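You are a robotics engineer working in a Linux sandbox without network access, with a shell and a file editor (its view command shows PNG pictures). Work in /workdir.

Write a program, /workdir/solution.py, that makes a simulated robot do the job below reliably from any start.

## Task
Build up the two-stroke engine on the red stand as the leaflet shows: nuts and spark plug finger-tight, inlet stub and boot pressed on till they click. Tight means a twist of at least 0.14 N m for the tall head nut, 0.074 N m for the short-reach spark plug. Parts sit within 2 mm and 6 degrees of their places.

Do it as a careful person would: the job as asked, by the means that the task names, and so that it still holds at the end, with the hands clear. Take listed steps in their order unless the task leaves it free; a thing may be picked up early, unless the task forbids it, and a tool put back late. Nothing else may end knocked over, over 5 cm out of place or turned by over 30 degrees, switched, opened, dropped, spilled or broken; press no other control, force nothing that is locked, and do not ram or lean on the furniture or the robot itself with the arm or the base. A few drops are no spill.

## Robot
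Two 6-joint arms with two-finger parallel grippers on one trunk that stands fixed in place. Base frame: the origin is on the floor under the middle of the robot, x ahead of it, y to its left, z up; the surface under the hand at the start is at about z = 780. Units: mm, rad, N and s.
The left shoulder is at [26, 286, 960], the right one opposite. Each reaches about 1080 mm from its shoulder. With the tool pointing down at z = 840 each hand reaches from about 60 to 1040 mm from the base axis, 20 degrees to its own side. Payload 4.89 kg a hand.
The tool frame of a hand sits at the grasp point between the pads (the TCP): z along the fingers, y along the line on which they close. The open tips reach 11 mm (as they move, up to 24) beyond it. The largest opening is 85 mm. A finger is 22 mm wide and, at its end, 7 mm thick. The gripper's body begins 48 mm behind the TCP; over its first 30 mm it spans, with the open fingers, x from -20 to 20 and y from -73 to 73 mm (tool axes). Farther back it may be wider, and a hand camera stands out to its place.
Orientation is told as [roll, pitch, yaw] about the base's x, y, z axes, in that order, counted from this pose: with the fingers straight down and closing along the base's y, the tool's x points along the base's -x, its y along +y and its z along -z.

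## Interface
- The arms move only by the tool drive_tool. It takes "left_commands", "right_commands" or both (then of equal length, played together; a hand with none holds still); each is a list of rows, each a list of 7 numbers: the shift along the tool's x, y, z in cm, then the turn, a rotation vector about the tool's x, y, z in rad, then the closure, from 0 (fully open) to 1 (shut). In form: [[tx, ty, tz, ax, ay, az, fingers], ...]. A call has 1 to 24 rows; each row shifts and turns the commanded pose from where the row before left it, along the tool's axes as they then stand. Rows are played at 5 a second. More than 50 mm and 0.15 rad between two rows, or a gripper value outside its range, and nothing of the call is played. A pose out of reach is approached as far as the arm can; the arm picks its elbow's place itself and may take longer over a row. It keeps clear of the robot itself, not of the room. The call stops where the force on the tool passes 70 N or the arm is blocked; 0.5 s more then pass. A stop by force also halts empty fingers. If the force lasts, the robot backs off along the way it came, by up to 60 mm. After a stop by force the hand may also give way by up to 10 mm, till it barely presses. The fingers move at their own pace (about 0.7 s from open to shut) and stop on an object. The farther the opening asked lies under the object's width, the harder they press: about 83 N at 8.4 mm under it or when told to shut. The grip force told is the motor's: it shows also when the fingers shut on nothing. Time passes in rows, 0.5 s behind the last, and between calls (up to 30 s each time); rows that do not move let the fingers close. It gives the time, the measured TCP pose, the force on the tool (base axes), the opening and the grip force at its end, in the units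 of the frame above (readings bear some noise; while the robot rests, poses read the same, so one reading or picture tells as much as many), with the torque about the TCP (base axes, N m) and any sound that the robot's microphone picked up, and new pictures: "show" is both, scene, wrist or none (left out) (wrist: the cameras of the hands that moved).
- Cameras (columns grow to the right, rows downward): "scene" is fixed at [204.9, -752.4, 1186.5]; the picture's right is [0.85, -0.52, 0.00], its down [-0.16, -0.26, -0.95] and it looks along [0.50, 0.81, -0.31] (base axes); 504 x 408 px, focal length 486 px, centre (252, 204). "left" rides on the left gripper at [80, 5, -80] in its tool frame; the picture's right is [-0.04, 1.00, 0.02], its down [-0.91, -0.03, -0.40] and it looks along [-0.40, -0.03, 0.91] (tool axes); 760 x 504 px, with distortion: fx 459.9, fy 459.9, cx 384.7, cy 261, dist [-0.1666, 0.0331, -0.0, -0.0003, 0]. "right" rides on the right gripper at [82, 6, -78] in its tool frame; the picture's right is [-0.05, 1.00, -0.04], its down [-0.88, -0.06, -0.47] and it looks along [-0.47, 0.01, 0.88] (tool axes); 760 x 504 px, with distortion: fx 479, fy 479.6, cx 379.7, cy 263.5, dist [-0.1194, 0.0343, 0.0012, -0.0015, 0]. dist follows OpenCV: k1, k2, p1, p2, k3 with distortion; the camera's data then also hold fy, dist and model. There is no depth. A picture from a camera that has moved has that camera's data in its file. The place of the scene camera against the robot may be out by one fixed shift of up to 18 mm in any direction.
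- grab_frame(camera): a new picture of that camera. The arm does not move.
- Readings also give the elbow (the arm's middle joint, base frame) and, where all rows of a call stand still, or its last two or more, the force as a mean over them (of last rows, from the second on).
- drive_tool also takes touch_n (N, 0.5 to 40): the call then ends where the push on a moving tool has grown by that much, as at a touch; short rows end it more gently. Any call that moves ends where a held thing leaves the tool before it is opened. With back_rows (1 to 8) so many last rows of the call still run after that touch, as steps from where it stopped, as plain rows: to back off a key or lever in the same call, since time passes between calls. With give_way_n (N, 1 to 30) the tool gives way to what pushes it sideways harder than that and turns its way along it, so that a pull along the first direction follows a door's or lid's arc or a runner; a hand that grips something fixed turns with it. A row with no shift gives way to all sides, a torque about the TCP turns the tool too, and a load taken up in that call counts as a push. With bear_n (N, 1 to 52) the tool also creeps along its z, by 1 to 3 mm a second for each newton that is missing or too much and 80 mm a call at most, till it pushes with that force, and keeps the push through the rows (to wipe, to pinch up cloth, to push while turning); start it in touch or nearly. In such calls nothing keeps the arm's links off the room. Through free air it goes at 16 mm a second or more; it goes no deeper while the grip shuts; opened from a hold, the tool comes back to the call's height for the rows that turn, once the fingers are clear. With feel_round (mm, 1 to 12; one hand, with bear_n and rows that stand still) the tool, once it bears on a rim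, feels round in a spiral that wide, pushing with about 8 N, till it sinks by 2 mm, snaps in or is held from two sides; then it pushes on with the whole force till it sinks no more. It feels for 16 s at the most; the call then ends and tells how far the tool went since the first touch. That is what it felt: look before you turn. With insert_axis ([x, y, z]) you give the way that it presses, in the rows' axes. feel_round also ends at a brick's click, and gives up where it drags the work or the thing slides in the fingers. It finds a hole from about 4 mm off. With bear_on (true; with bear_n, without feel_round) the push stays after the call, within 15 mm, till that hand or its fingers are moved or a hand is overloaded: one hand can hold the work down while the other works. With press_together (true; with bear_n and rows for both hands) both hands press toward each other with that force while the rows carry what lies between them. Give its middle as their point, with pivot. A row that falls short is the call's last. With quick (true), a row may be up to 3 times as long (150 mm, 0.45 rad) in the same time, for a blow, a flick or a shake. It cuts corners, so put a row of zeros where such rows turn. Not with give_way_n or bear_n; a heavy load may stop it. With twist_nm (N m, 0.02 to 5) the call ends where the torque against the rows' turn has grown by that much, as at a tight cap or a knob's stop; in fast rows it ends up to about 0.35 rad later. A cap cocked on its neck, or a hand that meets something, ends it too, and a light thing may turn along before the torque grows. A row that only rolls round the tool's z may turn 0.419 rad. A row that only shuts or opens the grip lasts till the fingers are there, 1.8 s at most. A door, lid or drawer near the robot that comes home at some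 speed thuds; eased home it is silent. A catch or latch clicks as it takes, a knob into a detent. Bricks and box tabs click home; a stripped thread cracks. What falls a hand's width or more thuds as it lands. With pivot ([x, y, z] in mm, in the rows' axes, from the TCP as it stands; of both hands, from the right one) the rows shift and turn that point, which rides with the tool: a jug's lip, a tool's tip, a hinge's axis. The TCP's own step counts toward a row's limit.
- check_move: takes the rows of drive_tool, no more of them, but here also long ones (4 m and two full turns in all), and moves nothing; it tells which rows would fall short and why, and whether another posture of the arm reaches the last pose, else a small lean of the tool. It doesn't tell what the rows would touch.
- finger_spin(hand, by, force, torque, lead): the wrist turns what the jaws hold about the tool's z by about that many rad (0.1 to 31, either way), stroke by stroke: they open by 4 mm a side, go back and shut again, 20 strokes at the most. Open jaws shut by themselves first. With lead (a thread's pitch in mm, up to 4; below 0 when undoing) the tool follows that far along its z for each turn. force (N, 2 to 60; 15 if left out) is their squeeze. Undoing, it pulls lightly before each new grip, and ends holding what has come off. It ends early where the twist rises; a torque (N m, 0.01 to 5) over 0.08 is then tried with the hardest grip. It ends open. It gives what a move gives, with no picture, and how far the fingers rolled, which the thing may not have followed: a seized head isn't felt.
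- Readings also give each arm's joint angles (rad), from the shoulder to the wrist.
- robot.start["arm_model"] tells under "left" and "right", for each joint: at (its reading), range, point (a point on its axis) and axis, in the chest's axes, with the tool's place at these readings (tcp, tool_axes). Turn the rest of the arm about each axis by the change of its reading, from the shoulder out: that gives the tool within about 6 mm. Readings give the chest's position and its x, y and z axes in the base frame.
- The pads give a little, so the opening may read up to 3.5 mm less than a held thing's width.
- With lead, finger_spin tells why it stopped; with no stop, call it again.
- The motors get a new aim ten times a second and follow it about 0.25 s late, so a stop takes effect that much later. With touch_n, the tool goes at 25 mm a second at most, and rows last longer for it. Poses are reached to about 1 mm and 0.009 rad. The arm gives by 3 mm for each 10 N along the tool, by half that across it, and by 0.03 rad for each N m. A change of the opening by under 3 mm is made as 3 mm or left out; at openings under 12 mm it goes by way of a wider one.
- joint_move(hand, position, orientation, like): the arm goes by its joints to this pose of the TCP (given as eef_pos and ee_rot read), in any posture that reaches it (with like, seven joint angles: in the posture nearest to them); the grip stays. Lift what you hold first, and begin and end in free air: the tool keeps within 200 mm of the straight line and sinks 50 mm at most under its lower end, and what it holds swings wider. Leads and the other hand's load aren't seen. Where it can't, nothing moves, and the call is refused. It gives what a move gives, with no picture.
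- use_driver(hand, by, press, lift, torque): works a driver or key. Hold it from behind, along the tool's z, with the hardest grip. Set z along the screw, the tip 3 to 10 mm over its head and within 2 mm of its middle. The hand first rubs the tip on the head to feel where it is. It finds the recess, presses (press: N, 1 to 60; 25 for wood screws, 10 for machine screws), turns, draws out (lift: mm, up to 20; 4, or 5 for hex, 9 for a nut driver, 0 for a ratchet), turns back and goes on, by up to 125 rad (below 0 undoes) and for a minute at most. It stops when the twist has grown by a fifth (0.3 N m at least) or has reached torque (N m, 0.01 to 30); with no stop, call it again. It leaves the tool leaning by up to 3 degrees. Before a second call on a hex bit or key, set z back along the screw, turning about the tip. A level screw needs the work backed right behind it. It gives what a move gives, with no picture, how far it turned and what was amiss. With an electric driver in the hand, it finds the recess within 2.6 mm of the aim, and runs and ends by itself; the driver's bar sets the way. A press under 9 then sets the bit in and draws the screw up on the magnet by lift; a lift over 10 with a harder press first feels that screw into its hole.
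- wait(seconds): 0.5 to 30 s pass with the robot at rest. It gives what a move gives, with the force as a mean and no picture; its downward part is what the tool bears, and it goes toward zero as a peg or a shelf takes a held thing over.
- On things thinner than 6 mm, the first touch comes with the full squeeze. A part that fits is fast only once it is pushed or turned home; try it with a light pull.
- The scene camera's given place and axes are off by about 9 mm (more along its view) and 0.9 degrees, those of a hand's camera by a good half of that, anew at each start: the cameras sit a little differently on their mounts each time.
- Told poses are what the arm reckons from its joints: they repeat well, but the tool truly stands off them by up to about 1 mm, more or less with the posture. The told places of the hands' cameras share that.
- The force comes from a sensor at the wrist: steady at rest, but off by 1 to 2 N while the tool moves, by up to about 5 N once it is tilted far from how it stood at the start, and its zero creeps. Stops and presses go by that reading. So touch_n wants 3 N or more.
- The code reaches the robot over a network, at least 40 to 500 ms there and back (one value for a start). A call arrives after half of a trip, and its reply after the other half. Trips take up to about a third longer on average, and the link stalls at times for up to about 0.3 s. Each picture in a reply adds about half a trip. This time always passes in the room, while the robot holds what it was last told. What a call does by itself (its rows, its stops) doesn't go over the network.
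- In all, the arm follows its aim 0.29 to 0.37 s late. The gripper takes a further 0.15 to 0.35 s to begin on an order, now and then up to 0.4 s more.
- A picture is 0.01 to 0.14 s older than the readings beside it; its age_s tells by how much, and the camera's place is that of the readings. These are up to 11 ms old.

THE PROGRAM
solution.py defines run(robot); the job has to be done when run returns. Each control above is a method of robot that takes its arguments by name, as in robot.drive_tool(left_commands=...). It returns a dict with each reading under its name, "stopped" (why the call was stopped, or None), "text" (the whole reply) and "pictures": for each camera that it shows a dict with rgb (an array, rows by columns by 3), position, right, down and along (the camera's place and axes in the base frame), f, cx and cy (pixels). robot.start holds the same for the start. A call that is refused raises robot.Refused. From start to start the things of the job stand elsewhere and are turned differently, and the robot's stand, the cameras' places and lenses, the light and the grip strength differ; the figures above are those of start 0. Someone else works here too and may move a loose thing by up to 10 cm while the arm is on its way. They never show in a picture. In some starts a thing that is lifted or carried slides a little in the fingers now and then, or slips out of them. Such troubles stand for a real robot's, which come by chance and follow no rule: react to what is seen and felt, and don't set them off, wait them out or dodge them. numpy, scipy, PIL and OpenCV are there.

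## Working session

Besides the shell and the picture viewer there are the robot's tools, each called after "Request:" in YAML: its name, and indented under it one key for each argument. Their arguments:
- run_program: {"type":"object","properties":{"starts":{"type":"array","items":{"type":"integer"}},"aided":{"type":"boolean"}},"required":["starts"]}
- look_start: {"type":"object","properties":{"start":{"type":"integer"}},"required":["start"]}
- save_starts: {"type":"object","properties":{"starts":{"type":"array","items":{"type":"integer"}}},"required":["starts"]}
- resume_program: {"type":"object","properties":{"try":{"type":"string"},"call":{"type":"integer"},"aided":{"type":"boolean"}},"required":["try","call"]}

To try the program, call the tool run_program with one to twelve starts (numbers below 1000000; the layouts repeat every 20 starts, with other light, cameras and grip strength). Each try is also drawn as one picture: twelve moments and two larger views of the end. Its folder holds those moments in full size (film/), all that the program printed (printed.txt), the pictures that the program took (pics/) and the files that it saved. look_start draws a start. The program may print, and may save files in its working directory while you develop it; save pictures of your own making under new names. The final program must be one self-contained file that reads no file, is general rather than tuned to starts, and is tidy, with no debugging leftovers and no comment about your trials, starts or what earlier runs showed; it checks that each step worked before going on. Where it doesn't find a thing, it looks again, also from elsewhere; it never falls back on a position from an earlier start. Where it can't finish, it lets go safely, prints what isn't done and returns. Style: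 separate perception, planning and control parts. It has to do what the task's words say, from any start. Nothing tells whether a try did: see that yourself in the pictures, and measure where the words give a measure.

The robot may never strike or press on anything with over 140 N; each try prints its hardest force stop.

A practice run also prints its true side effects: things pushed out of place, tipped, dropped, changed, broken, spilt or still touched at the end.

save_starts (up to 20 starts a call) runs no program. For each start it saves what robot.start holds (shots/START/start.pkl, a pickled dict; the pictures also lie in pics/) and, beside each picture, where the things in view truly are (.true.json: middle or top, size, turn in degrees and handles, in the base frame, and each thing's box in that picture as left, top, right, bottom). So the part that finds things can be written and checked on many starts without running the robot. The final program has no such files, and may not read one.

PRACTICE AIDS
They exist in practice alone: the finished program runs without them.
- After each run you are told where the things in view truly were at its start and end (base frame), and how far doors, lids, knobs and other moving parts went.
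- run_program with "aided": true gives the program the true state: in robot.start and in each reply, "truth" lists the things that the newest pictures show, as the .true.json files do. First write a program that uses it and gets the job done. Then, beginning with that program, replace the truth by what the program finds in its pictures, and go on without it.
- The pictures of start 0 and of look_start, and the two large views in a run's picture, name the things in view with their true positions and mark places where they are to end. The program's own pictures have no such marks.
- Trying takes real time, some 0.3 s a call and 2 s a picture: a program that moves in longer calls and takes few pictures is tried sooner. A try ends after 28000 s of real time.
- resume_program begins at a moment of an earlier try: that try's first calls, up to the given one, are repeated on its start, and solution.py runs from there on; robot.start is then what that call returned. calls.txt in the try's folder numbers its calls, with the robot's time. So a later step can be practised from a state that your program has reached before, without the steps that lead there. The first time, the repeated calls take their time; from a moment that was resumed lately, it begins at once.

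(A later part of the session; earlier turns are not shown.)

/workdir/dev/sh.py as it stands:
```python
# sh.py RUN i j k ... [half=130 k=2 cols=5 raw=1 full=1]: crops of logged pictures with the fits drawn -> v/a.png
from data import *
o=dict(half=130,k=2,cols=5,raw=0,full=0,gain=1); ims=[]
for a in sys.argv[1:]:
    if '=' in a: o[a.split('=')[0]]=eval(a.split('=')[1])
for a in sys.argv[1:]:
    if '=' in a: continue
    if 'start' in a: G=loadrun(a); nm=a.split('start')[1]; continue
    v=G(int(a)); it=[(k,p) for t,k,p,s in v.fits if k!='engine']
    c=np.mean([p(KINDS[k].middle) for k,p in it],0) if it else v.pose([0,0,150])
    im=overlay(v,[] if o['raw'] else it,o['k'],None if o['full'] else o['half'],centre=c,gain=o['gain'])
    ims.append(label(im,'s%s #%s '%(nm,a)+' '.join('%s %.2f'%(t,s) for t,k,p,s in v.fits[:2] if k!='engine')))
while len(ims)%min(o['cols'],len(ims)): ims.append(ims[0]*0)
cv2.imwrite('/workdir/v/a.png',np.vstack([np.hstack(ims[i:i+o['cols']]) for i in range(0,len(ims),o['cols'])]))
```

View /workdir/v/a.png

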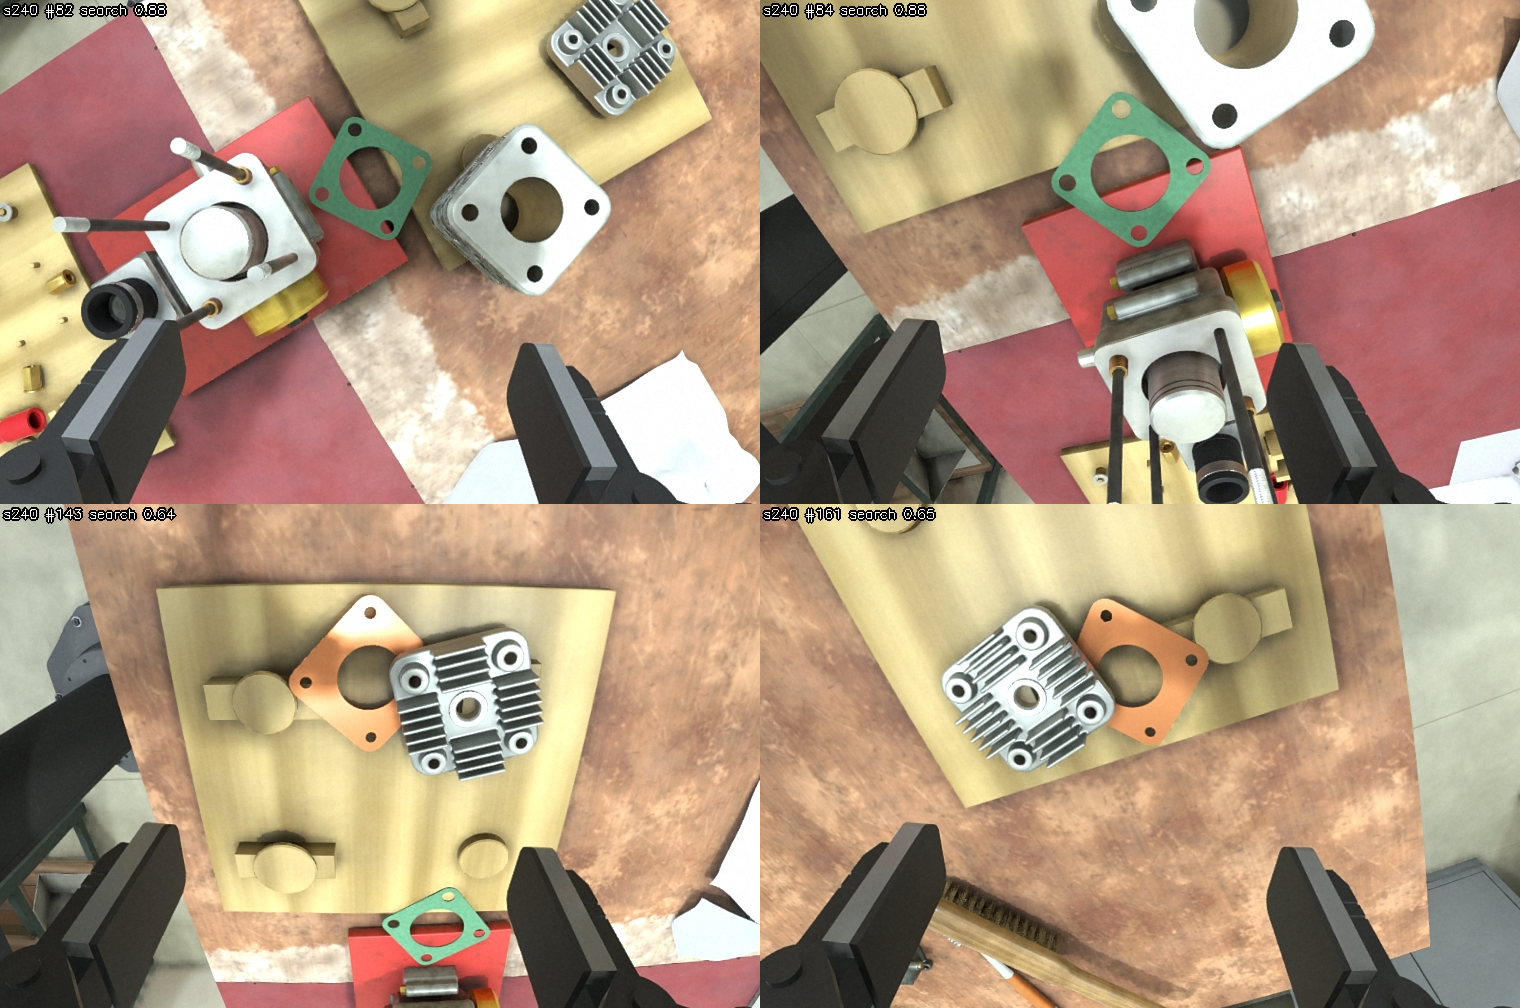

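```bash
cd /workdir && for d in runs/026* runs/033* runs/035* runs/037* runs/039*; do awk -v n=$(basename $d) '/^STEP/{s=$2" "$3" "$4} /FORCED/{f=NR} /stopped in row.*left the tool|slipped out|has slid/{ if (NR-f>3) print n, s, ":", substr($0,1,60)}' $d/printed.txt; done | sed 's/ t :/ :/' | cut -c1-100
```

```text
026_start107 17 boot :   stopped in row 24 (right hand): the held thing left the to
026_start117 15 nut :   stopped in row 4 (right hand): the held thing left the too
026_start119 1 inlet stub :   the inlet stub slipped out
026_start119 1 inlet stub :   the inlet stub slipped out
033_start141 6 head gasket :   the head gasket slipped out
033_start141 6 head gasket :   the head gasket slipped out
033_start141 6 head gasket :   the head gasket slipped out
033_start141 6 head gasket :   the head gasket slipped out
033_start141 8 washer :   the washer slipped out
033_start143 6 head gasket :   the head gasket slipped out
033_start143 6 head gasket :   the head gasket slipped out
033_start143 6 head gasket :   the head gasket slipped out
033_start143 6 head gasket :   the head gasket slipped out
033_start143 6 head gasket :   the head gasket slipped out
033_start148 6 head gasket :   stopped in row 5 (left hand): the held thing left the tool
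033_start150 7 head :   the head slipped out
033_start151 4 base gasket :   the base gasket slipped out
033_start151 4 base gasket :   the base gasket slipped out
033_start155 4 base gasket :   the base gasket slipped out
033_start155 4 base gasket :   the base gasket slipped out
033_start155 4 base gasket :   the base gasket slipped out
033_start155 4 base gasket :   the base gasket slipped out
033_start155 4 base gasket :   the base gasket slipped out
035_start205 13 nut :   the nut slipped out
035_start211 4 base gasket :   the base gasket slipped out
035_start211 4 base gasket :   the base gasket slipped out
035_start214 14 nut :   the nut slipped out
035_start215 15 nut :   the nut slipped out
037_start220 2 dowel :   the dowel slipped out
037_start221 6 head gasket :   stopped in row 6 (left hand): the held thing left the tool
037_start227 15 nut :   the nut slipped out
037_start229 2 dowel :   the dowel slipped out
037_start229 4 base gasket :   the base gasket slipped out
037_start229 13 nut :   the nut slipped out
037_start230 0 reed block :   the reed block slipped out
037_start230 14 nut :   stopped in row 15 (right hand): the held thing left the to
037_start232 4 base gasket :   the base gasket slipped out
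039_start240 4 base gasket :   the base gasket slipped out
039_start240 6 head gasket :   stopped in row 4 (left hand): the held thing left the tool
039_start240 6 head gasket :   the head gasket slipped out
039_start240 17 boot :   stopped in row 7 (right hand): the held thing left the too
039_start243 2 dowel :   the dowel slipped out
039_start243 7 head :   stopped in row 5 (left hand): the held thing left the tool
039_start243 12 nut :   the nut has slid in the fingers
039_start245 11 washer :   the washer slipped out
039_start245 11 washer :   the washer slipped out
039_start245 11 washer :   the washer slipped out
039_start247 6 head gasket :   the head gasket slipped out
039_start247 6 head gasket :   the head gasket slipped out
039_start247 6 head gasket :   the head gasket slipped out
039_start247 11 washer :   the washer slipped out
039_start251 0 reed block :   the reed block slipped out
039_start251 4 base gasket :   the base gasket slipped out
039_start251 4 base gasket :   the base gasket slipped out
039_start251 4 base gasket :   the base gasket slipped out
039_start251 15 nut :   the nut slipped out
039_start251 15 nut :   the nut has slid in the fingers
039_start251 15 nut :   the nut has slid in the fingers
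039_start251 15 nut :   the nut has slid in the fingers
039_start251 15 nut :   the nut has slid in the fingers
039_start251 15 nut :   the nut has slid in the fingers
039_start254 4 base gasket :   the base gasket slipped out
039_start254 4 base gasket :   the base gasket slipped out
039_start254 4 base gasket :   the base gasket slipped out
039_start254 4 base gasket :   the base gasket slipped out
039_start254 4 base gasket :   the base gasket slipped out
039_start254 4 base gasket :   the base gasket slipped out
039_start254 4 base gasket :   the base gasket slipped out
039_start254 4 base gasket :   the base gasket slipped out
039_start254 4 base gasket :   the base gasket slipped out
039_start254 4 base gasket :   the base gasket slipped out
039_start254 4 base gasket :   the base gasket slipped out
039_start254 4 base gasket :   the base gasket slipped out
039_start257 1 inlet stub :   the inlet stub slipped out
```

```bash
cd /workdir && sed -n '292,311p' runs/039_start240/printed.txt | cut -c1-170; echo; sed -n '202,266p' runs/039_start243/printed.txt | cut -c1-150 | grep -v "^      "
```

```text
    hand #239 0.64 [ 0.21 -0.03 -0.  ] [0. 0. 0.] w14.0/40
      1591 heard: thud
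  FORCED DROP washer [ 555. -112. 1001.] engine [ 141. -107.  234.]
  the held thing left the tool
    follow 0.47 [0.43 0.33 0.  ] -0.29
    seat #241 0.29 [ 0.04  0.17 -0.43] y0.5 t0.0
  search #245 wa84(623,61,949) wa84(630,65,953)
  search close #248 wa60(642,64,954)
  search close #251 wa51(649,59,962)
  search #255 
  search #259 wa75(664,122,792) wa68(585,125,791)
  search close #262 wa69(665,122,792)
  search #266 wa91(547,-141,795)
  search close #269 wa87(547,-140,794)
  search #273 
  search #277 wa83(547,-140,793) wa82(653,-20,894)
  search close #280 wa73(547,-140,794)
  search close #283 wa51(651,-2,967)
  GIVEN UP the washer is not found
    TRUE [('head', [548.0, -141.0, 795.0], [787.0, 803.0]), ('head', [667.0, 12.0, 947.0], [946.0, 948.0]), ('head', [607.0, 57.0, 947.0], [946.0, 948.0]), ('head', [614.

  FORCED DROP washer [708. -12. 992.] engine [ 28.  28. 234.]
  the held thing left the tool
    follow 0.52 [ 0.13 -0.34 -0.  ] -0.02
    seat #119 0.53 [ 0.28 -0.5  -0.8 ] y-0.2 t0.0
  search #123 wa155(616,-22,784) wa94(766,-166,782)
  search close #126 wa149(616,-22,784)
    plan seat [ 548. -310.  790.] 1.3/0.3 a0.00 h0 p2 s0 open 8.0 fall 8.2
    again #127 0.69 [4.88 0.53 0.  ] 0 deg
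  the washer has moved
    plan seat [ 553. -309.  790.] 1.3/0.3 a0.00 h0 p2 s0 open 8.0 fall 8.2
    again #128 0.71 [ 0.35 -0.02  0.  ] 0 deg
    hand #129 0.62 [0.27 0.14 0.  ] [-0. -0. -0.] w14.0/90
    hand #130 0.63 [-0.19  0.16 -0.  ] [ 0. -0.  0.] w14.0/90
    follow 0.52 [-0.04  0.34 -0.  ] -0.04
    lower aim [0.59 0.14] left 8.2 meets 10.9 fall 8.6
    hand #131 0.57 [ 0.25 -0.19  0.  ] [ 0. -0.  0.] w14.0/89
    follow 0.52 [-0.03 -0.13 -0.  ] 0.05
    seat #133 0.57 [-0.06  0.06  0.81] y-0.3 t0.1
washer: on
STEP 10 washer t 1084 call 510 real 1709
    plan seat [ 547. -185.  790.] 1.3/0.3 a0.00 h0 p2 s0 open 8.0 fall 8.4
    again #134 0.68 [5.1  0.57 0.  ] 0 deg
  the washer has moved
    plan seat [ 552. -185.  790.] 1.3/0.3 a0.00 h0 p2 s0 open 8.0 fall 8.4
    again #135 0.70 [-0.15  0.26  0.  ] 0 deg
    hand #136 0.64 [ 0.39  0.19 -0.  ] [ 0. -0.  0.] w13.7/90
    hand #137 0.59 [ 0.03 -0.26  0.  ] [-0. -0.  0.] w13.7/89
    follow 0.48 [-0.38  0.16 -0.  ] 0.04
    lower aim [-0.64  0.14] left 8.0 meets 10.9 fall 8.4
    hand #138 0.61 [ 0.13  0.17 -0.  ] [-0. -0.  0.] w13.7/90
    follow 0.53 [ 0.05 -0.4  -0.  ] -0.05
    seat #140 0.54 [-0.35  0.1  -0.54] y0.1 t0.0
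washer: on
STEP 11 washer t 1124 call 536 real 1770
    plan DETOUR washer [616. -22. 784.] 18.1/14.7 a-1.00 h3.7 p3.3 s-8 open 8.0 fall 0.0
    again #141 0.70 [ 0.31 -0.19  0.  ] 0 deg
    hand #142 0.67 [0.43 0.22 0.71] [-0.  0. -0.] w13.7/6
    plan seat [ 661. -333.  790.] 1.3/0.3 a0.00 h0 p2 s0 open 8.0 fall 8.1
    again #143 0.34 [-4.06 -3.21  0.  ] 0 deg
  search close #146 wa54(659,-336,786)
  the washer is gone from its place
  search #150 wa84(729,-333,793) wa45(839,-464,768)
  search close #153 wa103(729,-333,792)
  make room
  search close #156 wa96(729,-333,792)
  make room
  the fingers cannot get at the washer
  search #160 wa114(664,-39,854) wa54(729,-333,793)
  search close #163 wa54(665,-42,852)
  search #167 wa66(678,47,944) wa56(686,11,944)
  search #171 wa52(728,-333,793) wa48(657,-337,789)
  search #175 wa67(729,-333,792) wa55(837,-464,770)
  search #179 wa60(729,-333,793) wa50(606,-317,787)
  GIVEN UP the washer is not found
    TRUE [('head', [656.0, -10.0, 941.0], [940.0, 942.0]), ('head', [658.0, 43.0, 941.0], [940.0, 942.0]), ('head', [660.0, -336.0, 787.0], [779.0, 79
```

```bash
cd /workdir/dev && cat at.py; python3 at.py 039_start240 548,-141,795 267 268 269 039_start243 660,-336,787 143 144 146 729,-333,792 151 152 039_start243 731,-196,790 $(grep -A30 "engine \[ 472" ../runs/039_start243/printed.txt | grep -m1 "search #" | sed 's/.*#\([0-9]*\).*/\1/'); sed -n '337,366p' ../runs/039_start243/printed.txt | cut -c1-150 | grep -v "^      "
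```

```text
# at.py RUN x,y,z i j k ... : raw crops round a point
from data import *
ims=[]
for a in sys.argv[1:]:
    if 'start' in a: G=loadrun(a); nm=a[9:]
    elif ',' in a: c=np.array(eval(a),float)
    else:
        v=G(int(a)); ims.append(label(overlay(v,[(k,p) for t,k,p,s in v.fits if k!='engine'],2,100,centre=c),nm+' #'+a))
while len(ims)%min(6,len(ims)): ims.append(ims[0]*0)
cv2.imwrite('/workdir/v/a.png',np.vstack([np.hstack(ims[i:i+6]) for i in range(0,len(ims),6)]))
  FORCED DROP nut [ 550. -425.  836.] engine [ 472. -127.   69.]
  the held thing left the tool
  search #219 nu130(557,-422,778) nu88(740,-338,783)
  search close #222 nu159(557,-422,778)
    plan seat [ 557. -422.  778.] 0.8/0.8 a1.07 h10 p1.5 s0 open 8.0 fall 0.3
    again #223 0.59 [-0.03  0.04 -0.03] 1 deg
    hand #224 0.62 [-0.09  0.2  -0.05] [-0.  0.  0.] w13.3/60
    hand #225 0.63 [0.31 0.14 0.19] [-0.  0.  0.] w13.3/60
    follow 0.28 [-0.2   0.19 -0.  ] 0.06
    lower aim [ 0.17 -0.18] left -0.5 meets 4.3 fall 0.0
    follow 0.50 [-0.11 -0.4  -0.  ] -0.15
    seat #227 0.65 [ 0.02 -0.13  4.99] y-0.3 t0.3
nut: on
STEP 15 nut t 1806 call 827 real 2568
  search #231 nu98(767,-168,775) nu85(730,-196,801)
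  search close #234 nu43(765,-167,777)
  search close #237 nu83(731,-197,800)
  search #241 nu106(735,-208,794) nu72(709,-201,787)
  search close #244 nu82(729,-196,800)
  search #248 nu102(705,-215,812) nu101(713,-206,812)
  search close #251 nu68(715,-196,800)
  search close #254 nu77(730,-197,812)
  search #258 nu70(704,-198,793) nu57(725,-201,797)
  search #262 nu65(737,-344,783) nu63(737,-347,791)
  GIVEN UP the nut is not found
    TRUE [('tall', [731.0, -197.0, 790.0], [781.0, 800.0]), ('tall', [709.0, -12.0, 956.0], [946.0, 965.0]), ('tall', [658.0, 42.0, 956.0], [946.0, 96
```

View /workdir/v/a.png

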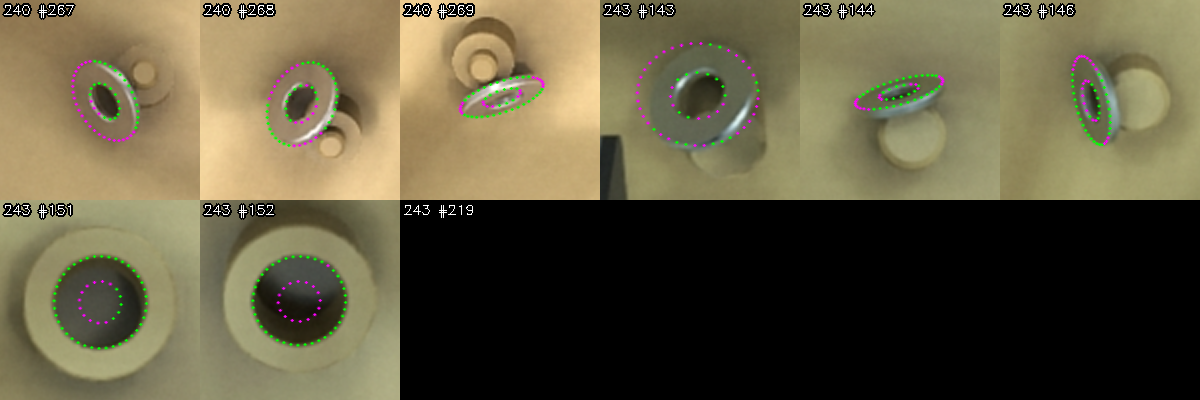

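```bash
cd /workdir; sed -n '202,232p' runs/039_start244/printed.txt | cut -c1-190 | grep -v "^      "; grep -A1 "GIVEN UP" runs/039_start244/printed.txt | tail -1 | cut -c150-400; echo; awk '/^STEP 15/,/^STEP 16/' runs/039_start251/printed.txt | cut -c1-130 | grep -v "^      " | head -70
```

```text
  FORCED DROP washer [ 747.   -2. 1022.] engine [-31.  33. 231.]
  the held thing left the tool
    follow 0.49 [-0.12  0.18 -0.  ] 0.14
    seat #101 0.48 [ 0.66  0.05 -0.86] y0.4 t0.0
  search #105 wa92(696,-0,975) wa83(722,-37,985)
  search close #108 wa103(700,1,966)
    plan DETOUR washer [700.   1. 966.] 34.2/30.2 a-1.20 h3.7 p3.3 s-8 open 8.0 fall 0.0
  search close #112 wa106(700,1,967)
  the fingers don't get down to the washer
  search #116 bo188 nu159 sp155 nu147 nu142 nu134 wa91
  make room
  search close #119 wa106(696,-75,889)
  make room
  the fingers cannot get at the washer
  search #123 wa104(699,-87,914) wa102(696,-139,845)
  search close #126 wa76(716,-63,976)
  search close #129 wa57(692,-101,930)
  search #133 wa75(705,-56,974) wa72(735,-41,973)
  search close #136 wa90(708,-32,959)
  search close #139 wa90(740,-35,985)
  search #143 wa88(711,-316,804) wa38(468,-307,788)
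  search close #146 wa75(713,-317,795)
  search #150 wa36(810,-482,782) wa35(836,-399,782)
  search #154 wa107(706,-118,919) wa76(702,-125,923)
  search close #157 wa58(698,-104,907)
  search close #160 wa59(698,-105,903)
  GIVEN UP the washer is not found
    TRUE [('head', [682.0, 1.0, 967.0], [966.0, 968.0]), ('head', [735.0, -63.0, 967.0], [966.0, 968.0]), ('head', [676.0, -57.0, 967.0], [966.0, 968.0])]
.0])]

STEP 15 nut t 1914 call 933 real 2607
    plan DETOUR nut [ 661. -268.  798.] 5.6/2.8 a1.57 h10 p1.5 s-8 open 8.0 fall 0.0
    again #224 0.65 [ 2.88  0.14 -0.02] 1 deg
  the nut slipped out
  search #228 nu139(658,-268,798) nu94(570,-77,839)
  search close #231 nu160(658,-268,798)
    plan DETOUR nut [ 658. -268.  798.] 8.3/5.3 a2.07 h7 p1 s0 open 4.0 fall 0.0
    again #232 0.51 [-0.35  0.28 -0.02] 0 deg
    hand #233 0.60 [-0.61 -0.12  0.31] [0. 0. 0.] w13.2/54
  FORCED DROP nut [ 659. -372.  862.] engine [326. -94.  83.]
  the held thing left the tool
  search #237 nu116(660,-339,798) nu80(511,-246,798)
  search close #240 nu139(659,-339,798)
    plan seat [ 659. -339.  798.] 2.2/2.2 a1.07 h10 p1.5 s0 open 8.0 fall 0.2
    again #241 0.14 [0.76 2.65 0.  ] 32 deg
  search close #244 nu21(692,-315,804)
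  the nut is gone from its place
  search #248 nu134(578,-360,798) nu82(729,-383,813)
  search close #251 nu151(578,-360,798)
    plan seat [ 578. -360.  798.] 1.0/1.0 a1.07 h10 p1.5 s0 open 8.0 fall 0.0
    again #252 0.54 [ 0.22 -0.18 -0.01] 0 deg
    hand #253 0.68 [-0.01 -0.08 -0.  ] [ 0. -0. -0.] w13.2/55
    hand #254 0.47 [10.94  0.11  6.06] [ 0.4  0.2 -0.7] w13.2/55
  the nut has slid in the fingers
    follow 0.52 [-0.06  0.3  -0.  ] 0.09
    seat #256 0.09 [ 0.06 -0.4  -1.4 ] y24.3 t0.3
    plan seat [ 578. -360.  798.] 1.0/1.0 a1.07 h10 p1.5 s0 open 8.0 fall 0.0
    again #257 0.54 [ 0.29 -1.59 -0.  ] 1 deg
    hand #258 0.69 [ 0.41 -0.06  0.24] [-0. -0.  0.] w13.2/54
    hand #259 0.43 [11.12  0.35  6.06] [ 3.   0.1 -5.4] w12.7/51
  the nut has slid in the fingers
    follow 0.52 [ 0.18 -0.03 -0.  ] -0.07
    seat #261 0.10 [ 0.09 -0.48 -1.69] y23.5 t0.1
    plan seat [ 578. -362.  798.] 2.6/0.9 a1.25 h10 p1.5 s0 open 8.0 fall 0.0
    again #262 0.50 [-1.99 -1.04 -0.02] 1 deg
    hand #263 0.70 [-0.14  0.04 -0.05] [ 0.  0. -0.] w13.2/54
    hand #264 0.46 [-0.03 -0.01 -3.48] [-0.   0.4  0. ] w13.2/54
  the nut has slid in the fingers
    follow 0.53 [-0.02  0.03 -0.  ] 0.04
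    seat #266 0.10 [ 0.09 -0.46 -1.87] y24.8 t0.2
    plan seat [ 576. -363.  798.] 2.6/1.0 a1.25 h10 p1.5 s0 open 8.0 fall 0.0
    again #267 0.51 [ 0.22 -0.21 -0.01] 0 deg
    hand #268 0.69 [ 0.46 -0.01  0.17] [ 0.  0. -0.] w13.2/79
    hand #269 0.42 [ 0.   -0.13 -5.77] [-0.8  0.3  2.4] w13.2/80
  the nut has slid in the fingers
    follow 0.52 [-0.19  0.07 -0.  ] -0.04
    seat #271 0.11 [ 0.16 -0.52 -0.72] y23.8 t0.2
    plan seat [ 576. -363.  798.] 2.6/1.0 a1.25 h10 p1.5 s0 open 8.0 fall 0.0
    again #272 0.51 [-0.19  0.78 -0.01] 0 deg
    hand #273 0.67 [ 0.26 -0.01  0.1 ] [-0.  0.  0.] w13.2/58
    hand #274 0.39 [-0.01 -0.14 -8.44] [-0.9  0.4  2.7] w13.2/59
  the nut has slid in the fingers
    follow 0.52 [ 0.16 -0.24 -0.  ] -0.08
    seat #276 0.11 [ 0.09 -0.48 -1.87] y22.9 t0.1
    plan seat [ 576. -362.  798.] 2.6/1.0 a1.25 h10 p1.5 s0 open 8.0 fall 0.0
    again #277 0.53 [-0.7  -0.04 -0.01] 0 deg
    hand #278 0.69 [-0.17  0.15 -0.07] [-0.  0.  0.] w13.2/52
    hand #279 0.41 [0.   0.21 0.  ] [-0. -0.  0.] w13.2/52
    follow 0.30 [-0.16 -0.23 -0.  ] -0.01
    lower aim [-0.06 -0.21] left -0.2 meets 4.4 fall 0.3
    follow 0.52 [ 0.1   0.54 -0.  ] 0.12
    seat #281 0.67 [ 0.28 -0.09  4.58] y-28.5 t0.3
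nut: on
STEP 16 spark plug t 2441 call 1164 real 3118
```

```bash
cd /workdir/dev && python3 sh.py 039_start251 253 254 259 264 269 274 279 half=110 cols=7 && cp ../v/a.png ../v/b.png && python3 sh.py 039_start251 253 254 259 264 269 274 279 half=110 cols=7 raw=1 && python3 -c "
import cv2,numpy as np
cv2.imwrite('../v/a.png',np.vstack([cv2.imread('../v/b.png'),cv2.imread('../v/a.png')]))"; cat ../src/d_fit.py
```

```text
# =====================================================================================
# Perception: laying shapes over pictures
# =====================================================================================

def covered(points, eye, covers):
    """Which of the points are hidden from the eye behind the covers, each a shape with its pose."""
    hidden = np.zeros(len(points), bool)
    for body, place in covers:
        inside = place.inverse()
        hidden |= body.hides(inside(points), inside(eye))
    return hidden


def visible_edges(shape, pose, view, covers=()):
    """The shape's edge points in a view: places on the shape, pixels and normals in the picture."""
    points, tangents = shape.outline_from(pose.inverse()(view.pose.p))
    pixels = view.project(pose(points))
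    step = view.project(pose(points + 0.5 * tangents)) - pixels
    keep = view.sees(pixels) & (norm(step) > 0.05 * view.focal[0] / norm(pose.p - view.pose.p))
    keep &= ~covered(pose(points), view.pose.p, covers)
    return points[keep], pixels[keep], unit(step[keep])[:, ::-1] * [1, -1]


def edge_offsets(view, pixels, normals, reach):
    """For each point, the distance along its normal to the most fitting edge, and how clear that is (0 to 1)."""
    steps = np.arange(-reach - 1, reach + 1.01, 0.5)
    line = pixels[:, None] + steps[None, :, None] * normals[:, None]
    along = (normals[:, ::-1] * [1, -1])[:, None]
    before, at, after = (sample(view.tones, line + k * along) for k in (-1, 0, 1))
    mean = (before + at + after) / 3
    across = np.sum((mean[:, 2:] - mean[:, :-2]) ** 2, 2)
    askew = np.sum((after - before) ** 2, 2)[:, 1:-1] / 4
    slope = np.sqrt(np.maximum(across - 3 * askew, 0))
    peak = (slope[:, 1:-1] >= slope[:, :-2]) & (slope[:, 1:-1] > slope[:, 2:])
    clarity = peak * slope[:, 1:-1] ** 2 / (slope[:, 1:-1] ** 2 + 0.04 ** 2)
    best = np.argmax(clarity * slope[:, 1:-1] ** 0.3 * np.exp(-0.5 * (steps[2:-2] / reach) ** 2), 1)
    rows = np.arange(len(best))
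    a, b, c = (np.sqrt(across[rows, best + k]) for k in range(3))
    return steps[best + 2] + 0.5 * np.clip((c - a) / (2 * (2 * b - a - c) + 1e-9), -1, 1), clarity[rows, best]


def edge_scores(shape, pose, views, covers=()):
    """For each visible point on the shape's edges, how well (0 to 1) the pictures bear it out."""
    scores = [np.zeros(8)]
    for view in views:
        _, pixels, normals = visible_edges(shape, pose, view, covers)
        if len(pixels):
            sharpness = max(0.9, 0.35 * view.focal[0] / norm(pose.p - view.pose.p))
            offsets, clarity = edge_offsets(view, pixels, normals, round(2 * sharpness))
            scores.append(clarity * np.exp(-0.5 * (offsets / sharpness) ** 2))
    return np.concatenate(scores)


def support(shape, pose, views, covers=()):
    return float(edge_scores(shape, pose, views, covers).mean())


def likeness(kind, pose, views, covers=()):
    """How well (0 to 1) the colour seen there suits the kind."""
    points = pose(kind.middle + 0.8 * (kind.shape.skin[::3] - kind.middle))
    pixels = [view.project(points) for view in views]
    colours = np.vstack([sample(view.rgb, at)[view.sees(at) & ~covered(points, view.pose.p, covers)]
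                         for view, at in zip(views, pixels)])
    if not len(colours):
        return 0.0
    r, g, b = np.median(colours, 0)
    tint = np.array([r - g, (r + g) / 2 - b]) / ((r + g + b) / 3 + 10)
    tint = unit(tint) * min(norm(tint), max(norm(kind.tint), 0.75))
    return float(np.exp(-(norm(tint - kind.tint) / (0.42 + 0.3 * norm(kind.tint))) ** 4))


def nudged(pose, x, about):
    """The pose shifted by x[:3], and turned by x[3:6] and scaled by exp(x[6]) about a point of its own."""
    R, scale = turn(x[3:6]) @ pose.R, pose.scale * np.exp(x[6])
    return Pose(pose(about) + x[:3] - R @ about * scale, R, scale)


def leeway(shift, spin, size=0.0, axes=np.eye(3)):
    """How far a guessed pose may be off: along three axes, about them, and in its scale."""
    return block_diag(axes * shift, axes * spin, size)


def fit(shape, guess, views, doubt, covers=(), reaches=(6, 4, 3, 2, 2), about=None):
    """Moves the shape from a guessed pose onto the pictures' edges, within the leeway `doubt`."""
    about = shape.edges[:, 0].mean(0) if about is None else about
    x = np.zeros(7)
    for reach in reaches:
        pose = nudged(guess, doubt @ x, about)
        slopes, offsets, weights = [np.zeros((1, 7))], [[0.0]], [[0.0]]
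        for view in views:
            points, pixels, normals = visible_edges(shape, pose, view, covers)
            if len(points):
                offset, clarity = edge_offsets(view, pixels, normals, reach)
                world = pose(points)
                pull = np.einsum("knj,nj->nk", view.project(world + 0.1 * np.eye(3)[:, None]) - pixels, normals) / 0.1
                arm = world - pose(about)
                slopes.append(np.c_[pull, np.cross(arm, pull), np.sum(arm * pull, 1)])
                offsets.append(offset)
                weights.append(clarity)
        slopes, offsets, weights = np.vstack(slopes) @ doubt, np.concatenate(offsets), np.concatenate(weights)
        step = np.zeros(7)
        for softness in np.array([1.0, 0.6, 0.4, 0.3, 0.25]) * reach:
            weighted = slopes.T * (weights / (1 + ((offsets - slopes @ step) / softness) ** 2) ** 2)
            step = np.linalg.solve(weighted @ slopes + 4 * np.eye(7), weighted @ offsets - 4 * x)
        x += step
    return nudged(guess, doubt @ x, about)
```

View /workdir/v/a.png

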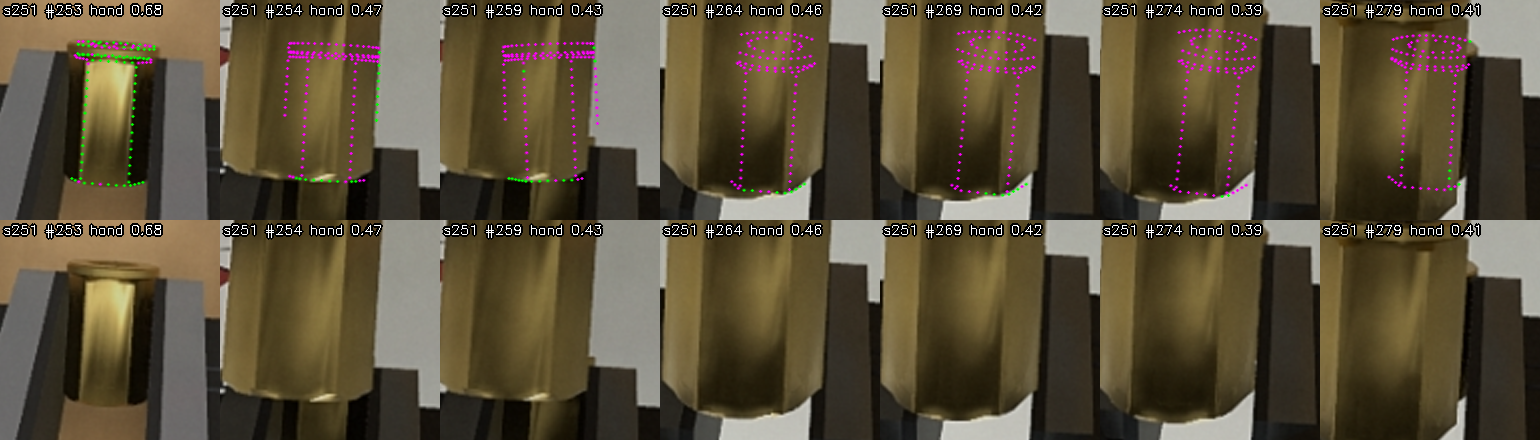

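```bash
cd /workdir; awk '/^STEP 4/,/^STEP 5/' runs/039_start251/printed.txt | cut -c1-130 | head -40; echo; awk '/^STEP 4/,/^STEP 5/' runs/039_start254/printed.txt | cut -c1-130 | grep -v "search\|again" | head -60; cat src/g_arm.py
```

```text
STEP 4 base gasket t 806 call 362 real 1232
    plan seat [498. 130. 809.] 1.2/0.0 a0.00 h0 p3.2 s0 open 8.0 fall 3.2
    again #88 0.74 [-0.02  0.12  0.  ] 0 deg
      818 to4 d[ 0.1 -0.3 -7.5] F[-0.1  0.7  0.6] Tz-0.01 w81.1/0  
    light w 72.9 asked 72.3 reads 72.7 f 1.0
    levels 72.5:4.2 72.7:0.7 72.5:0.7 72.1:6.2 72.0:7.1 72.0:6.5 72.3:1.0
  the base gasket slipped out
  search #92 ba164(498,129,809) ba35(607,277,813)
  search close #95 ba165(498,129,809)
    plan seat [498. 129. 809.] 3.2/2.0 a0.00 h0 p3.2 s0 open 8.0 fall 3.2
    again #96 0.81 [-0.1   0.09  0.  ] 0 deg
      910 to4 d[ 0.5  0.9 -6.8] F[-0.3  0.3  0.7] Tz-0.01 w81.1/0  
    light w 72.9 asked 72.0 reads 72.7 f 7.2
    levels 72.5:3.8 71.9:6.7 72.0:7.7 72.0:7.4 72.3:0.6 72.1:7.5 71.9:7.1 72.0:7.8 72.0:7.2
    hand #97 0.36 [-0.43  0.2  -0.  ] [-0.   0.   0.1] w72.7/6
  the base gasket slipped out
    follow 0.73 [ 0.14 -0.1  -0.  ] -0.04
    seat #99 0.25 [0.8  0.31 0.82] y-0.3 t3.8
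  search #103 ba142(496,130,809) ba52(484,137,793)
  search close #106 ba158(496,130,809)
    plan seat [496. 130. 809.] 5.1/3.9 a0.00 h0 p3.2 s0 open 8.0 fall 3.2
    again #107 0.81 [0.36 0.23 0.  ] 0 deg
      1039 to4 d[ -1.6  -0.4 -20.3] F[-0.8  0.2  0.6] Tz-0.01 w80.9/0  
    light w 72.9 asked 72.5 reads 73.2 f 3.5
    levels 72.9:0.8 72.5:0.7 72.3:3.9 72.5:3.5
    hand #108 0.72 [ 0.43  0.05 -0.01] [-0.  -0.   0.7] w73.2/3
    hand #109 0.63 [-0.47  0.15 -0.02] [-0.  -0.   0.2] w73.2/3
    follow 0.81 [ 0.02  0.06 -0.  ] -0.00
      1070 to4.5 d[-0.3  0.3 -8.9] F[-0.3  0.2  0.2] Tz0.00 w73.2/3  
      1075 to4.5 d[  0.6  -0.2 -83.6] F[-0.4  0.4  2.7] Tz-0.01 w72.7/1  
    lower aim [0.07 0.17] left 4.9 meets 94.0 fall 3.0
  the base gasket slipped out
    follow 0.67 [-0.15 -0.07 -0.  ] 0.10
    seat #111 0.77 [-1.09  0.44  6.14] y1.0 t8.2
      1102 to5 d[  0.1  -0.6 -95.9] F[-0.6  0.3  2. ] Tz-0.03 w50.4/0 STOP 
      1104 be8 d[ 0.5  0.1 -1.8] F[-1.4  1.3  8.7] Tz-0.09 w50.4/1  
    follow 0.73 [ 0.07  0.16 -0.  ] -0.14
    seat #113 0.79 [-0.42 -0.46  0.26] y-0.3 t0.7
base gasket: on
STEP 5 barrel t 1113 call 534 real 1577

STEP 4 base gasket t 711 call 278 real 1140
    plan seat [294. 205. 813.] 1.2/0.0 a0.00 h0 p3.2 s0 open 8.0 fall 3.1
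      722 to4 d[ 0.3 -0.1 -7.4] F[-0.6  0.4  0. ] Tz0.05 w81.3/0  
    light w 72.7 asked 72.1 reads 72.3 f 1.1
    levels 72.5:1.7 71.7:5.2 71.8:4.8 71.8:5.1 72.1:1.1
    hand #90 0.71 [ 0.04 -0.08 -0.  ] [-0.1 -1.4  0.4] w72.8/1
  FORCED DROP base gasket [ 374.  108. 1003.] engine [-85. -99. 225.]
  the held thing left the tool
    follow 0.73 [-0.15  0.86 -0.  ] -0.14
    seat #92 0.25 [-1.14 -0.91  5.58] y-1.4 t1.2
    plan seat [343. 131. 796.] 1.7/0.5 a0.00 h0 p3.2 s0 open 8.0 fall 3.1
      834 to4 d[ -0.6  -1.  -16.1] F[-1.8 -0.1  1.8] Tz0.03 w81.6/0  
      835 to4 d[ 0.1 -0.1 -0.1] F[-2.3  0.6  2.7] Tz0.06 w81.6/1  
    light w 72.7 asked 73.3 reads 73.9 f 2.8
    levels 73.3:2.8
  the base gasket slipped out
    plan seat [345. 131. 796.] 3.4/2.2 a0.00 h0 p3.2 s0 open 8.0 fall 3.1
      894 to4 d[  0.4  -0.1 -17.1] F[-2.   0.4  0.6] Tz0.00 w81.3/0 STOP 
    light w 72.7 asked 73.3 reads 73.6 f 2.7
    levels 73.3:2.7
  the base gasket slipped out
    plan seat [346. 130. 796.] 5.5/4.2 a0.00 h0 p3.2 s0 open 8.0 fall 3.1
      954 to4 d[  0.6   0.3 -16.9] F[-1.1  0.4  0.2] Tz0.03 w81.3/0  
    light w 72.7 asked 73.3 reads 73.9 f 3.0
    levels 73.3:3.0
  the base gasket slipped out
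    plan seat [348. 130. 796.] 7.4/6.2 a0.00 h0 p3.2 s0 open 8.0 fall 3.1
      1009 to4 d[ -0.9  -1.1 -17. ] F[-2.4  0.2  2.2] Tz0.03 w81.3/1  
    light w 72.7 asked 73.3 reads 73.9 f 3.0
    levels 73.3:3.0
  the base gasket slipped out
    plan seat [349. 130. 796.] 9.5/8.3 a0.00 h0 p3.2 s0 open 8.0 fall 3.1
      1062 to4 d[  0.    0.6 -16.7] F[-2.1  0.3 -0.1] Tz0.01 w81.3/0  
      1064 to4 d[ 0.6  0.1 -0.5] F[-2.7  0.4  1.3] Tz0.02 w81.3/1  
    light w 72.7 asked 73.3 reads 73.9 f 3.1
    levels 73.3:3.1
  the base gasket slipped out
    plan seat [350. 130. 796.] 10.5/9.3 a0.00 h0 p3.2 s0 open 8.0 fall 3.1
      1118 to4 d[ -0.3  -0.7 -16.1] F[-1.6  0.5 -0.3] Tz0.03 w81.3/0  
    light w 72.7 asked 73.3 reads 73.6 f 2.7
    levels 73.3:2.7
  the base gasket slipped out
    plan seat [352. 130. 796.] 11.8/10.8 a0.00 h0 p2 s0 open 8.0 fall 1.9
      1170 to4 d[  0.2   0.  -15. ] F[-1.9  0.3  0.1] Tz0.00 w81.3/0  
    light w 72.7 asked 72.5 reads 72.8 f 2.2
    levels 73.3:1.5 73.1:1.5 72.9:1.0 72.7:1.1 72.5:2.2
  the base gasket slipped out
    plan seat [353. 130. 796.] 13.5/12.3 a0.00 h0 p3.2 s0 open 8.0 fall 3.1
      1237 to4 d[  0.    0.2 -16.5] F[-2.1  0.5  0.1] Tz0.02 w81.3/1  
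    light w 72.7 asked 73.3 reads 73.6 f 2.5
    levels 73.3:2.5
  the base gasket slipped out
    plan seat [354. 131. 796.] 14.5/13.3 a0.00 h0 p3.2 s0 open 8.0 fall 3.1
      1289 to4 d[  0.2  -0.1 -18.2] F[-1.6  0.4  0.2] Tz0.01 w81.3/1  
    light w 72.7 asked 71.8 reads 72.0 f 2.1
    levels 73.3:3.4 71.8:2.1
  the base gasket slipped out
    plan seat [356. 131. 796.] 15.8/14.8 a0.00 h0 p2 s0 open 8.0 fall 1.9
      1374 to4 d[ -0.2   0.3 -16. ] F[-1.4  0.8 -0.6] Tz0.01 w81.3/0  
    light w 72.7 asked 72.9 reads 73.6 f 2.1
# =====================================================================================
# Control: one arm
# =====================================================================================

class Setback(Exception):
    """Something did not go as planned; it may be tried again."""


class Arm:
    def __init__(self, robot, side):
        self.robot, self.side = robot, side
        self.mount = Mount()
        self.linkage = Linkage(robot.start["arm_model"][side], robot.start["chest position"])
        self.reply = robot.start
        self.asked_width = min(self.width, OPEN)
        self.clicked = False        # whether a click has been heard
        self.emptied = False        # whether a held thing has left the fingers
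        view = View(robot.start["pictures"][side], self.mount)
        self.camera, self.focal = self.pose.inverse() @ view.pose, view.focal[0]

    def reading(self, name):
        return np.array(self.reply[f"{self.side}_{name}"], float)

    @property
    def pose(self):
        R = Rotation.from_euler("xyz", self.reading("ee_rot")).as_matrix() @ FINGERS_DOWN
        return Pose(self.reading("eef_pos"), R)

    @property
    def width(self):
        return float(self.reading("width"))

    @property
    def squeeze(self):
        return float(self.reading("finger_force"))

    @property
    def closure(self):
        return 1 - self.asked_width / OPEN

    def rows(self, start, goal, step=45.0, angle=0.14):
        """Rows that carry the tool along a straight line."""
        spin, shift = turn_vector(start.R.T @ goal.R), goal.p - start.p
        count = int(np.ceil(max(norm(shift) / step, norm(spin) / angle, 1)))
        return [[*((start.R @ turn(spin * k / count)).T @ shift / count / 10), *(spin / count), self.closure]
                for k in range(count)]

    def steps(self, shifts):
        """Rows that shift the tool by so much each, in the base's axes."""
        return [[*(shift @ self.pose.R / 10), 0, 0, 0, self.closure] for shift in shifts]

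    def still(self, count):
        return self.steps(np.zeros((count, 3)))

    def drive(self, rows, **options):
        """Plays the rows. Returns why they were stopped, or None."""
        for first in range(0, len(rows), 24):
            commands = np.array(rows[first:first + 24], float).tolist()
            self.reply = self.robot.drive_tool(**{f"{self.side}_commands": commands}, **options)
            self.clicked |= bool(re.search(r"heard:.*(snap|click)", self.reply["text"]))
            stopped = self.reply["stopped"]
            if stopped and "left the tool" in stopped:
                self.reply = self.robot.wait(seconds=1.5)   # rubber that gives in the grip only seems to have left
                self.emptied |= self.squeeze < 6
            if stopped:
                return stopped

    def move(self, goal, step=45.0, **options):
        return self.drive(self.rows(self.pose, goal, step), **options)

    def rise(self, by, step=25.0, **options):
        return self.move(self.pose.shifted(UP * by), step, **options)

    def settle(self, goal):
        """Goes to a pose close by, as exactly as the arm can."""
        for _ in range(4):
            self.move(goal, 15.0)
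            miss = goal.p - self.pose.p
            if norm(miss[:2]) < 0.35 and abs(miss[2]) < 1:
                return
        if norm(miss) > 2.5:
            raise Setback("the hand does not get to its place")

    def swing(self, goals, step=45.0):
        """Moves through free air, turning the hand the way that its last joint allows. Returns why it was stopped."""
        rows, at = [], self.pose
        for goal in goals:
            if norm(goal.p - at.p) + 100 * norm(turn_vector(goal.R.T @ at.R)) > 1 or goal is goals[-1]:
                for pose in self.linkage.between(at, goal, step):
                    rows += self.rows(at, pose, 49.0, 0.148)
                    at = pose
                rows += self.still(1)
        return self.drive(rows)

    def jiggle(self, radius):
        """Circles twice on the level."""
        ring = [turn_z(angle)[:, 0] * radius for angle in np.arange(16) * np.pi / 4]
        self.drive(self.steps(np.diff(ring, axis=0, prepend=0, append=0)))

    def press(self, force, shifts=(), **options):
        """Bears straight down with this force, and keeps it up through these steps."""
        self.drive(self.still(5) + self.steps(shifts), bear_n=force, insert_axis=(-UP @ self.pose.R).tolist(), **options)

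    def ease(self):
        """Takes most of a downward push off the tool, without lifting it."""
        push = self.reading("force")[2]
        if push > 9:
            self.rise(0.2 * push)

    def roll(self, angle, lead=0.0, step=0.41, **options):
        """Turns about the tool's own axis, advancing by `lead` for each turn."""
        count = int(np.ceil(abs(angle) / step + 1e-6))
        row = [0, 0, lead * angle / (2 * np.pi) / count / 10, 0, 0, angle / count, self.closure]
        return self.drive([row] * count, **options)

    def grip(self, width):
        self.asked_width = float(np.clip(width, 0, OPEN))
        self.drive(self.still(1))

    def grip_lightly(self, width):
        """Closes on a thing a little further each time, till the pads bear on it with a few newtons."""
        asked, least, most = width + 0.6, 1.8, 3.4
        for _ in range(40):
            self.grip(asked)
            if least < self.squeeze < most:
                return
            if self.squeeze > least:    # the fingers move in steps, which may be too coarse for so narrow a range
                asked, least, most = asked + 0.25, max(0.75, 0.8 * least), 1.12 * most
            else:
                asked -= 0.2
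            if asked < width - 3:
                break
            self.grip(asked + 5)
        raise Setback("the fingers get no light hold")

    def tighten(self, pitch, torque):
        """Turns what is between the fingers till it resists with this torque. Returns whether it did."""
        self.reply = self.robot.finger_spin(hand=self.side, by=4.0, force=25, torque=torque, lead=pitch)
        self.asked_width = min(self.width, OPEN)
        return "torque asked" in (self.reply["stopped"] or "")

    def picture(self):
        view = View(self.robot.grab_frame(camera=self.side)["pictures"][self.side], self.mount)
        mask_hand(view, self.pose, self.width)
        return view
```

```bash
cd /workdir && sed -n '49,94p;257,275p' runs/039_start254/printed.txt | cut -c1-150 | grep -v "^      "; cd dev; python3 sh.py 039_start254 3 20 97 186 raw=1 full=1 cols=2 k=1
```

```text
  FORCED DROP dowel [ 384. -190. 1019.] engine [220. -36. 242.]
  the held thing left the tool
    follow 0.61 [-0.23 -0.19 -0.  ] 0.19
    seat #35 0.14 [-0.04  0.14 75.64] y-0.2 t0.1
  search #39 do90(347,-390,796) do86(375,-96,792)
  search close #42 do50(344,-390,803)
  search close #45 do96(374,-96,792)
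    plan seat [ 423. -204.  803.] 0.6/0.1 a0.50 h10.5 p2.5 s4 open 8.0 fall 0.0
    again #46 0.74 [ 0.61 -0.8   0.  ] 0 deg
    hand #47 0.62 [-0.34 -0.4   0.19] [ 0.  0. -0.] w9.6/59
    hand #48 0.57 [-0.21  0.07  0.11] [-0.  0.  0.] w9.6/58
    follow 0.61 [-0.05 -0.33 -0.  ] -0.04
    lower aim [ 0.3  -0.23] left 1.3 meets 98.5 fall 0.0
    follow 0.58 [ 0.03  0.15 -0.  ] 0.02
    seat #50 0.67 [-0.16  0.12  0.8 ] y1.9 t0.1
dowel: on
STEP 3 dowel t 447 call 190 real 878
  search #54 do80(603,-314,795) do75(595,-314,795)
  search close #57 do47(615,-314,794)
  search close #60 do32(625,-314,786)
  search #64 do55(542,226,811) do51(373,-102,796)
  search #68 do76(472,-171,825) do74(470,-179,816)
  search close #71 do65(487,-183,820)
  search close #74 do60(489,-182,820)
  search #78 do72(440,-219,799) do51(480,-188,801)
  search close #81 do61(437,-222,801)
  search #85 do74(374,-96,792) do45(427,-327,802)
  search close #88 do86(375,-96,792)
  GIVEN UP the dowel is not found
    TRUE [('holl', [374.0, -96.0, 793.0], [787.0, 799.0])]
  FORCED DROP head [ 428.   53. 1023.] engine [-37. -33. 246.]
  the held thing left the tool
    follow 0.66 [-0.22 -0.09 -0.  ] 0.07
    seat #206 0.00 [-0.21  0.51 25.39] y-1.3 t0.4
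  search #210 he49(641,206,801) he48(646,199,794)
  search #214 he45(456,56,872) he38(540,500,807)
  search #218 he105(680,-213,829) he45(654,204,784)
  search close #221 he50(711,-169,805)
  search #225 he54(520,108,815) he33(490,138,829)
  search #229 he63(472,59,868) he62(454,66,856)
  search #233 he27(522,499,829) he26(534,489,820)
    TRUE [('cyli', [483.0, 140.0, 807.0], [787.0, 828.0]), ('cyli', [362.0, 275.0, 802.0], [788.0, 817.0])]
Stopped: the head is not found. Not done: dowel, head, washer, washer, washer, washer, nut, nut, nut, nut, spark plug, boot.
END real 2605 step 7 the head is not found
```

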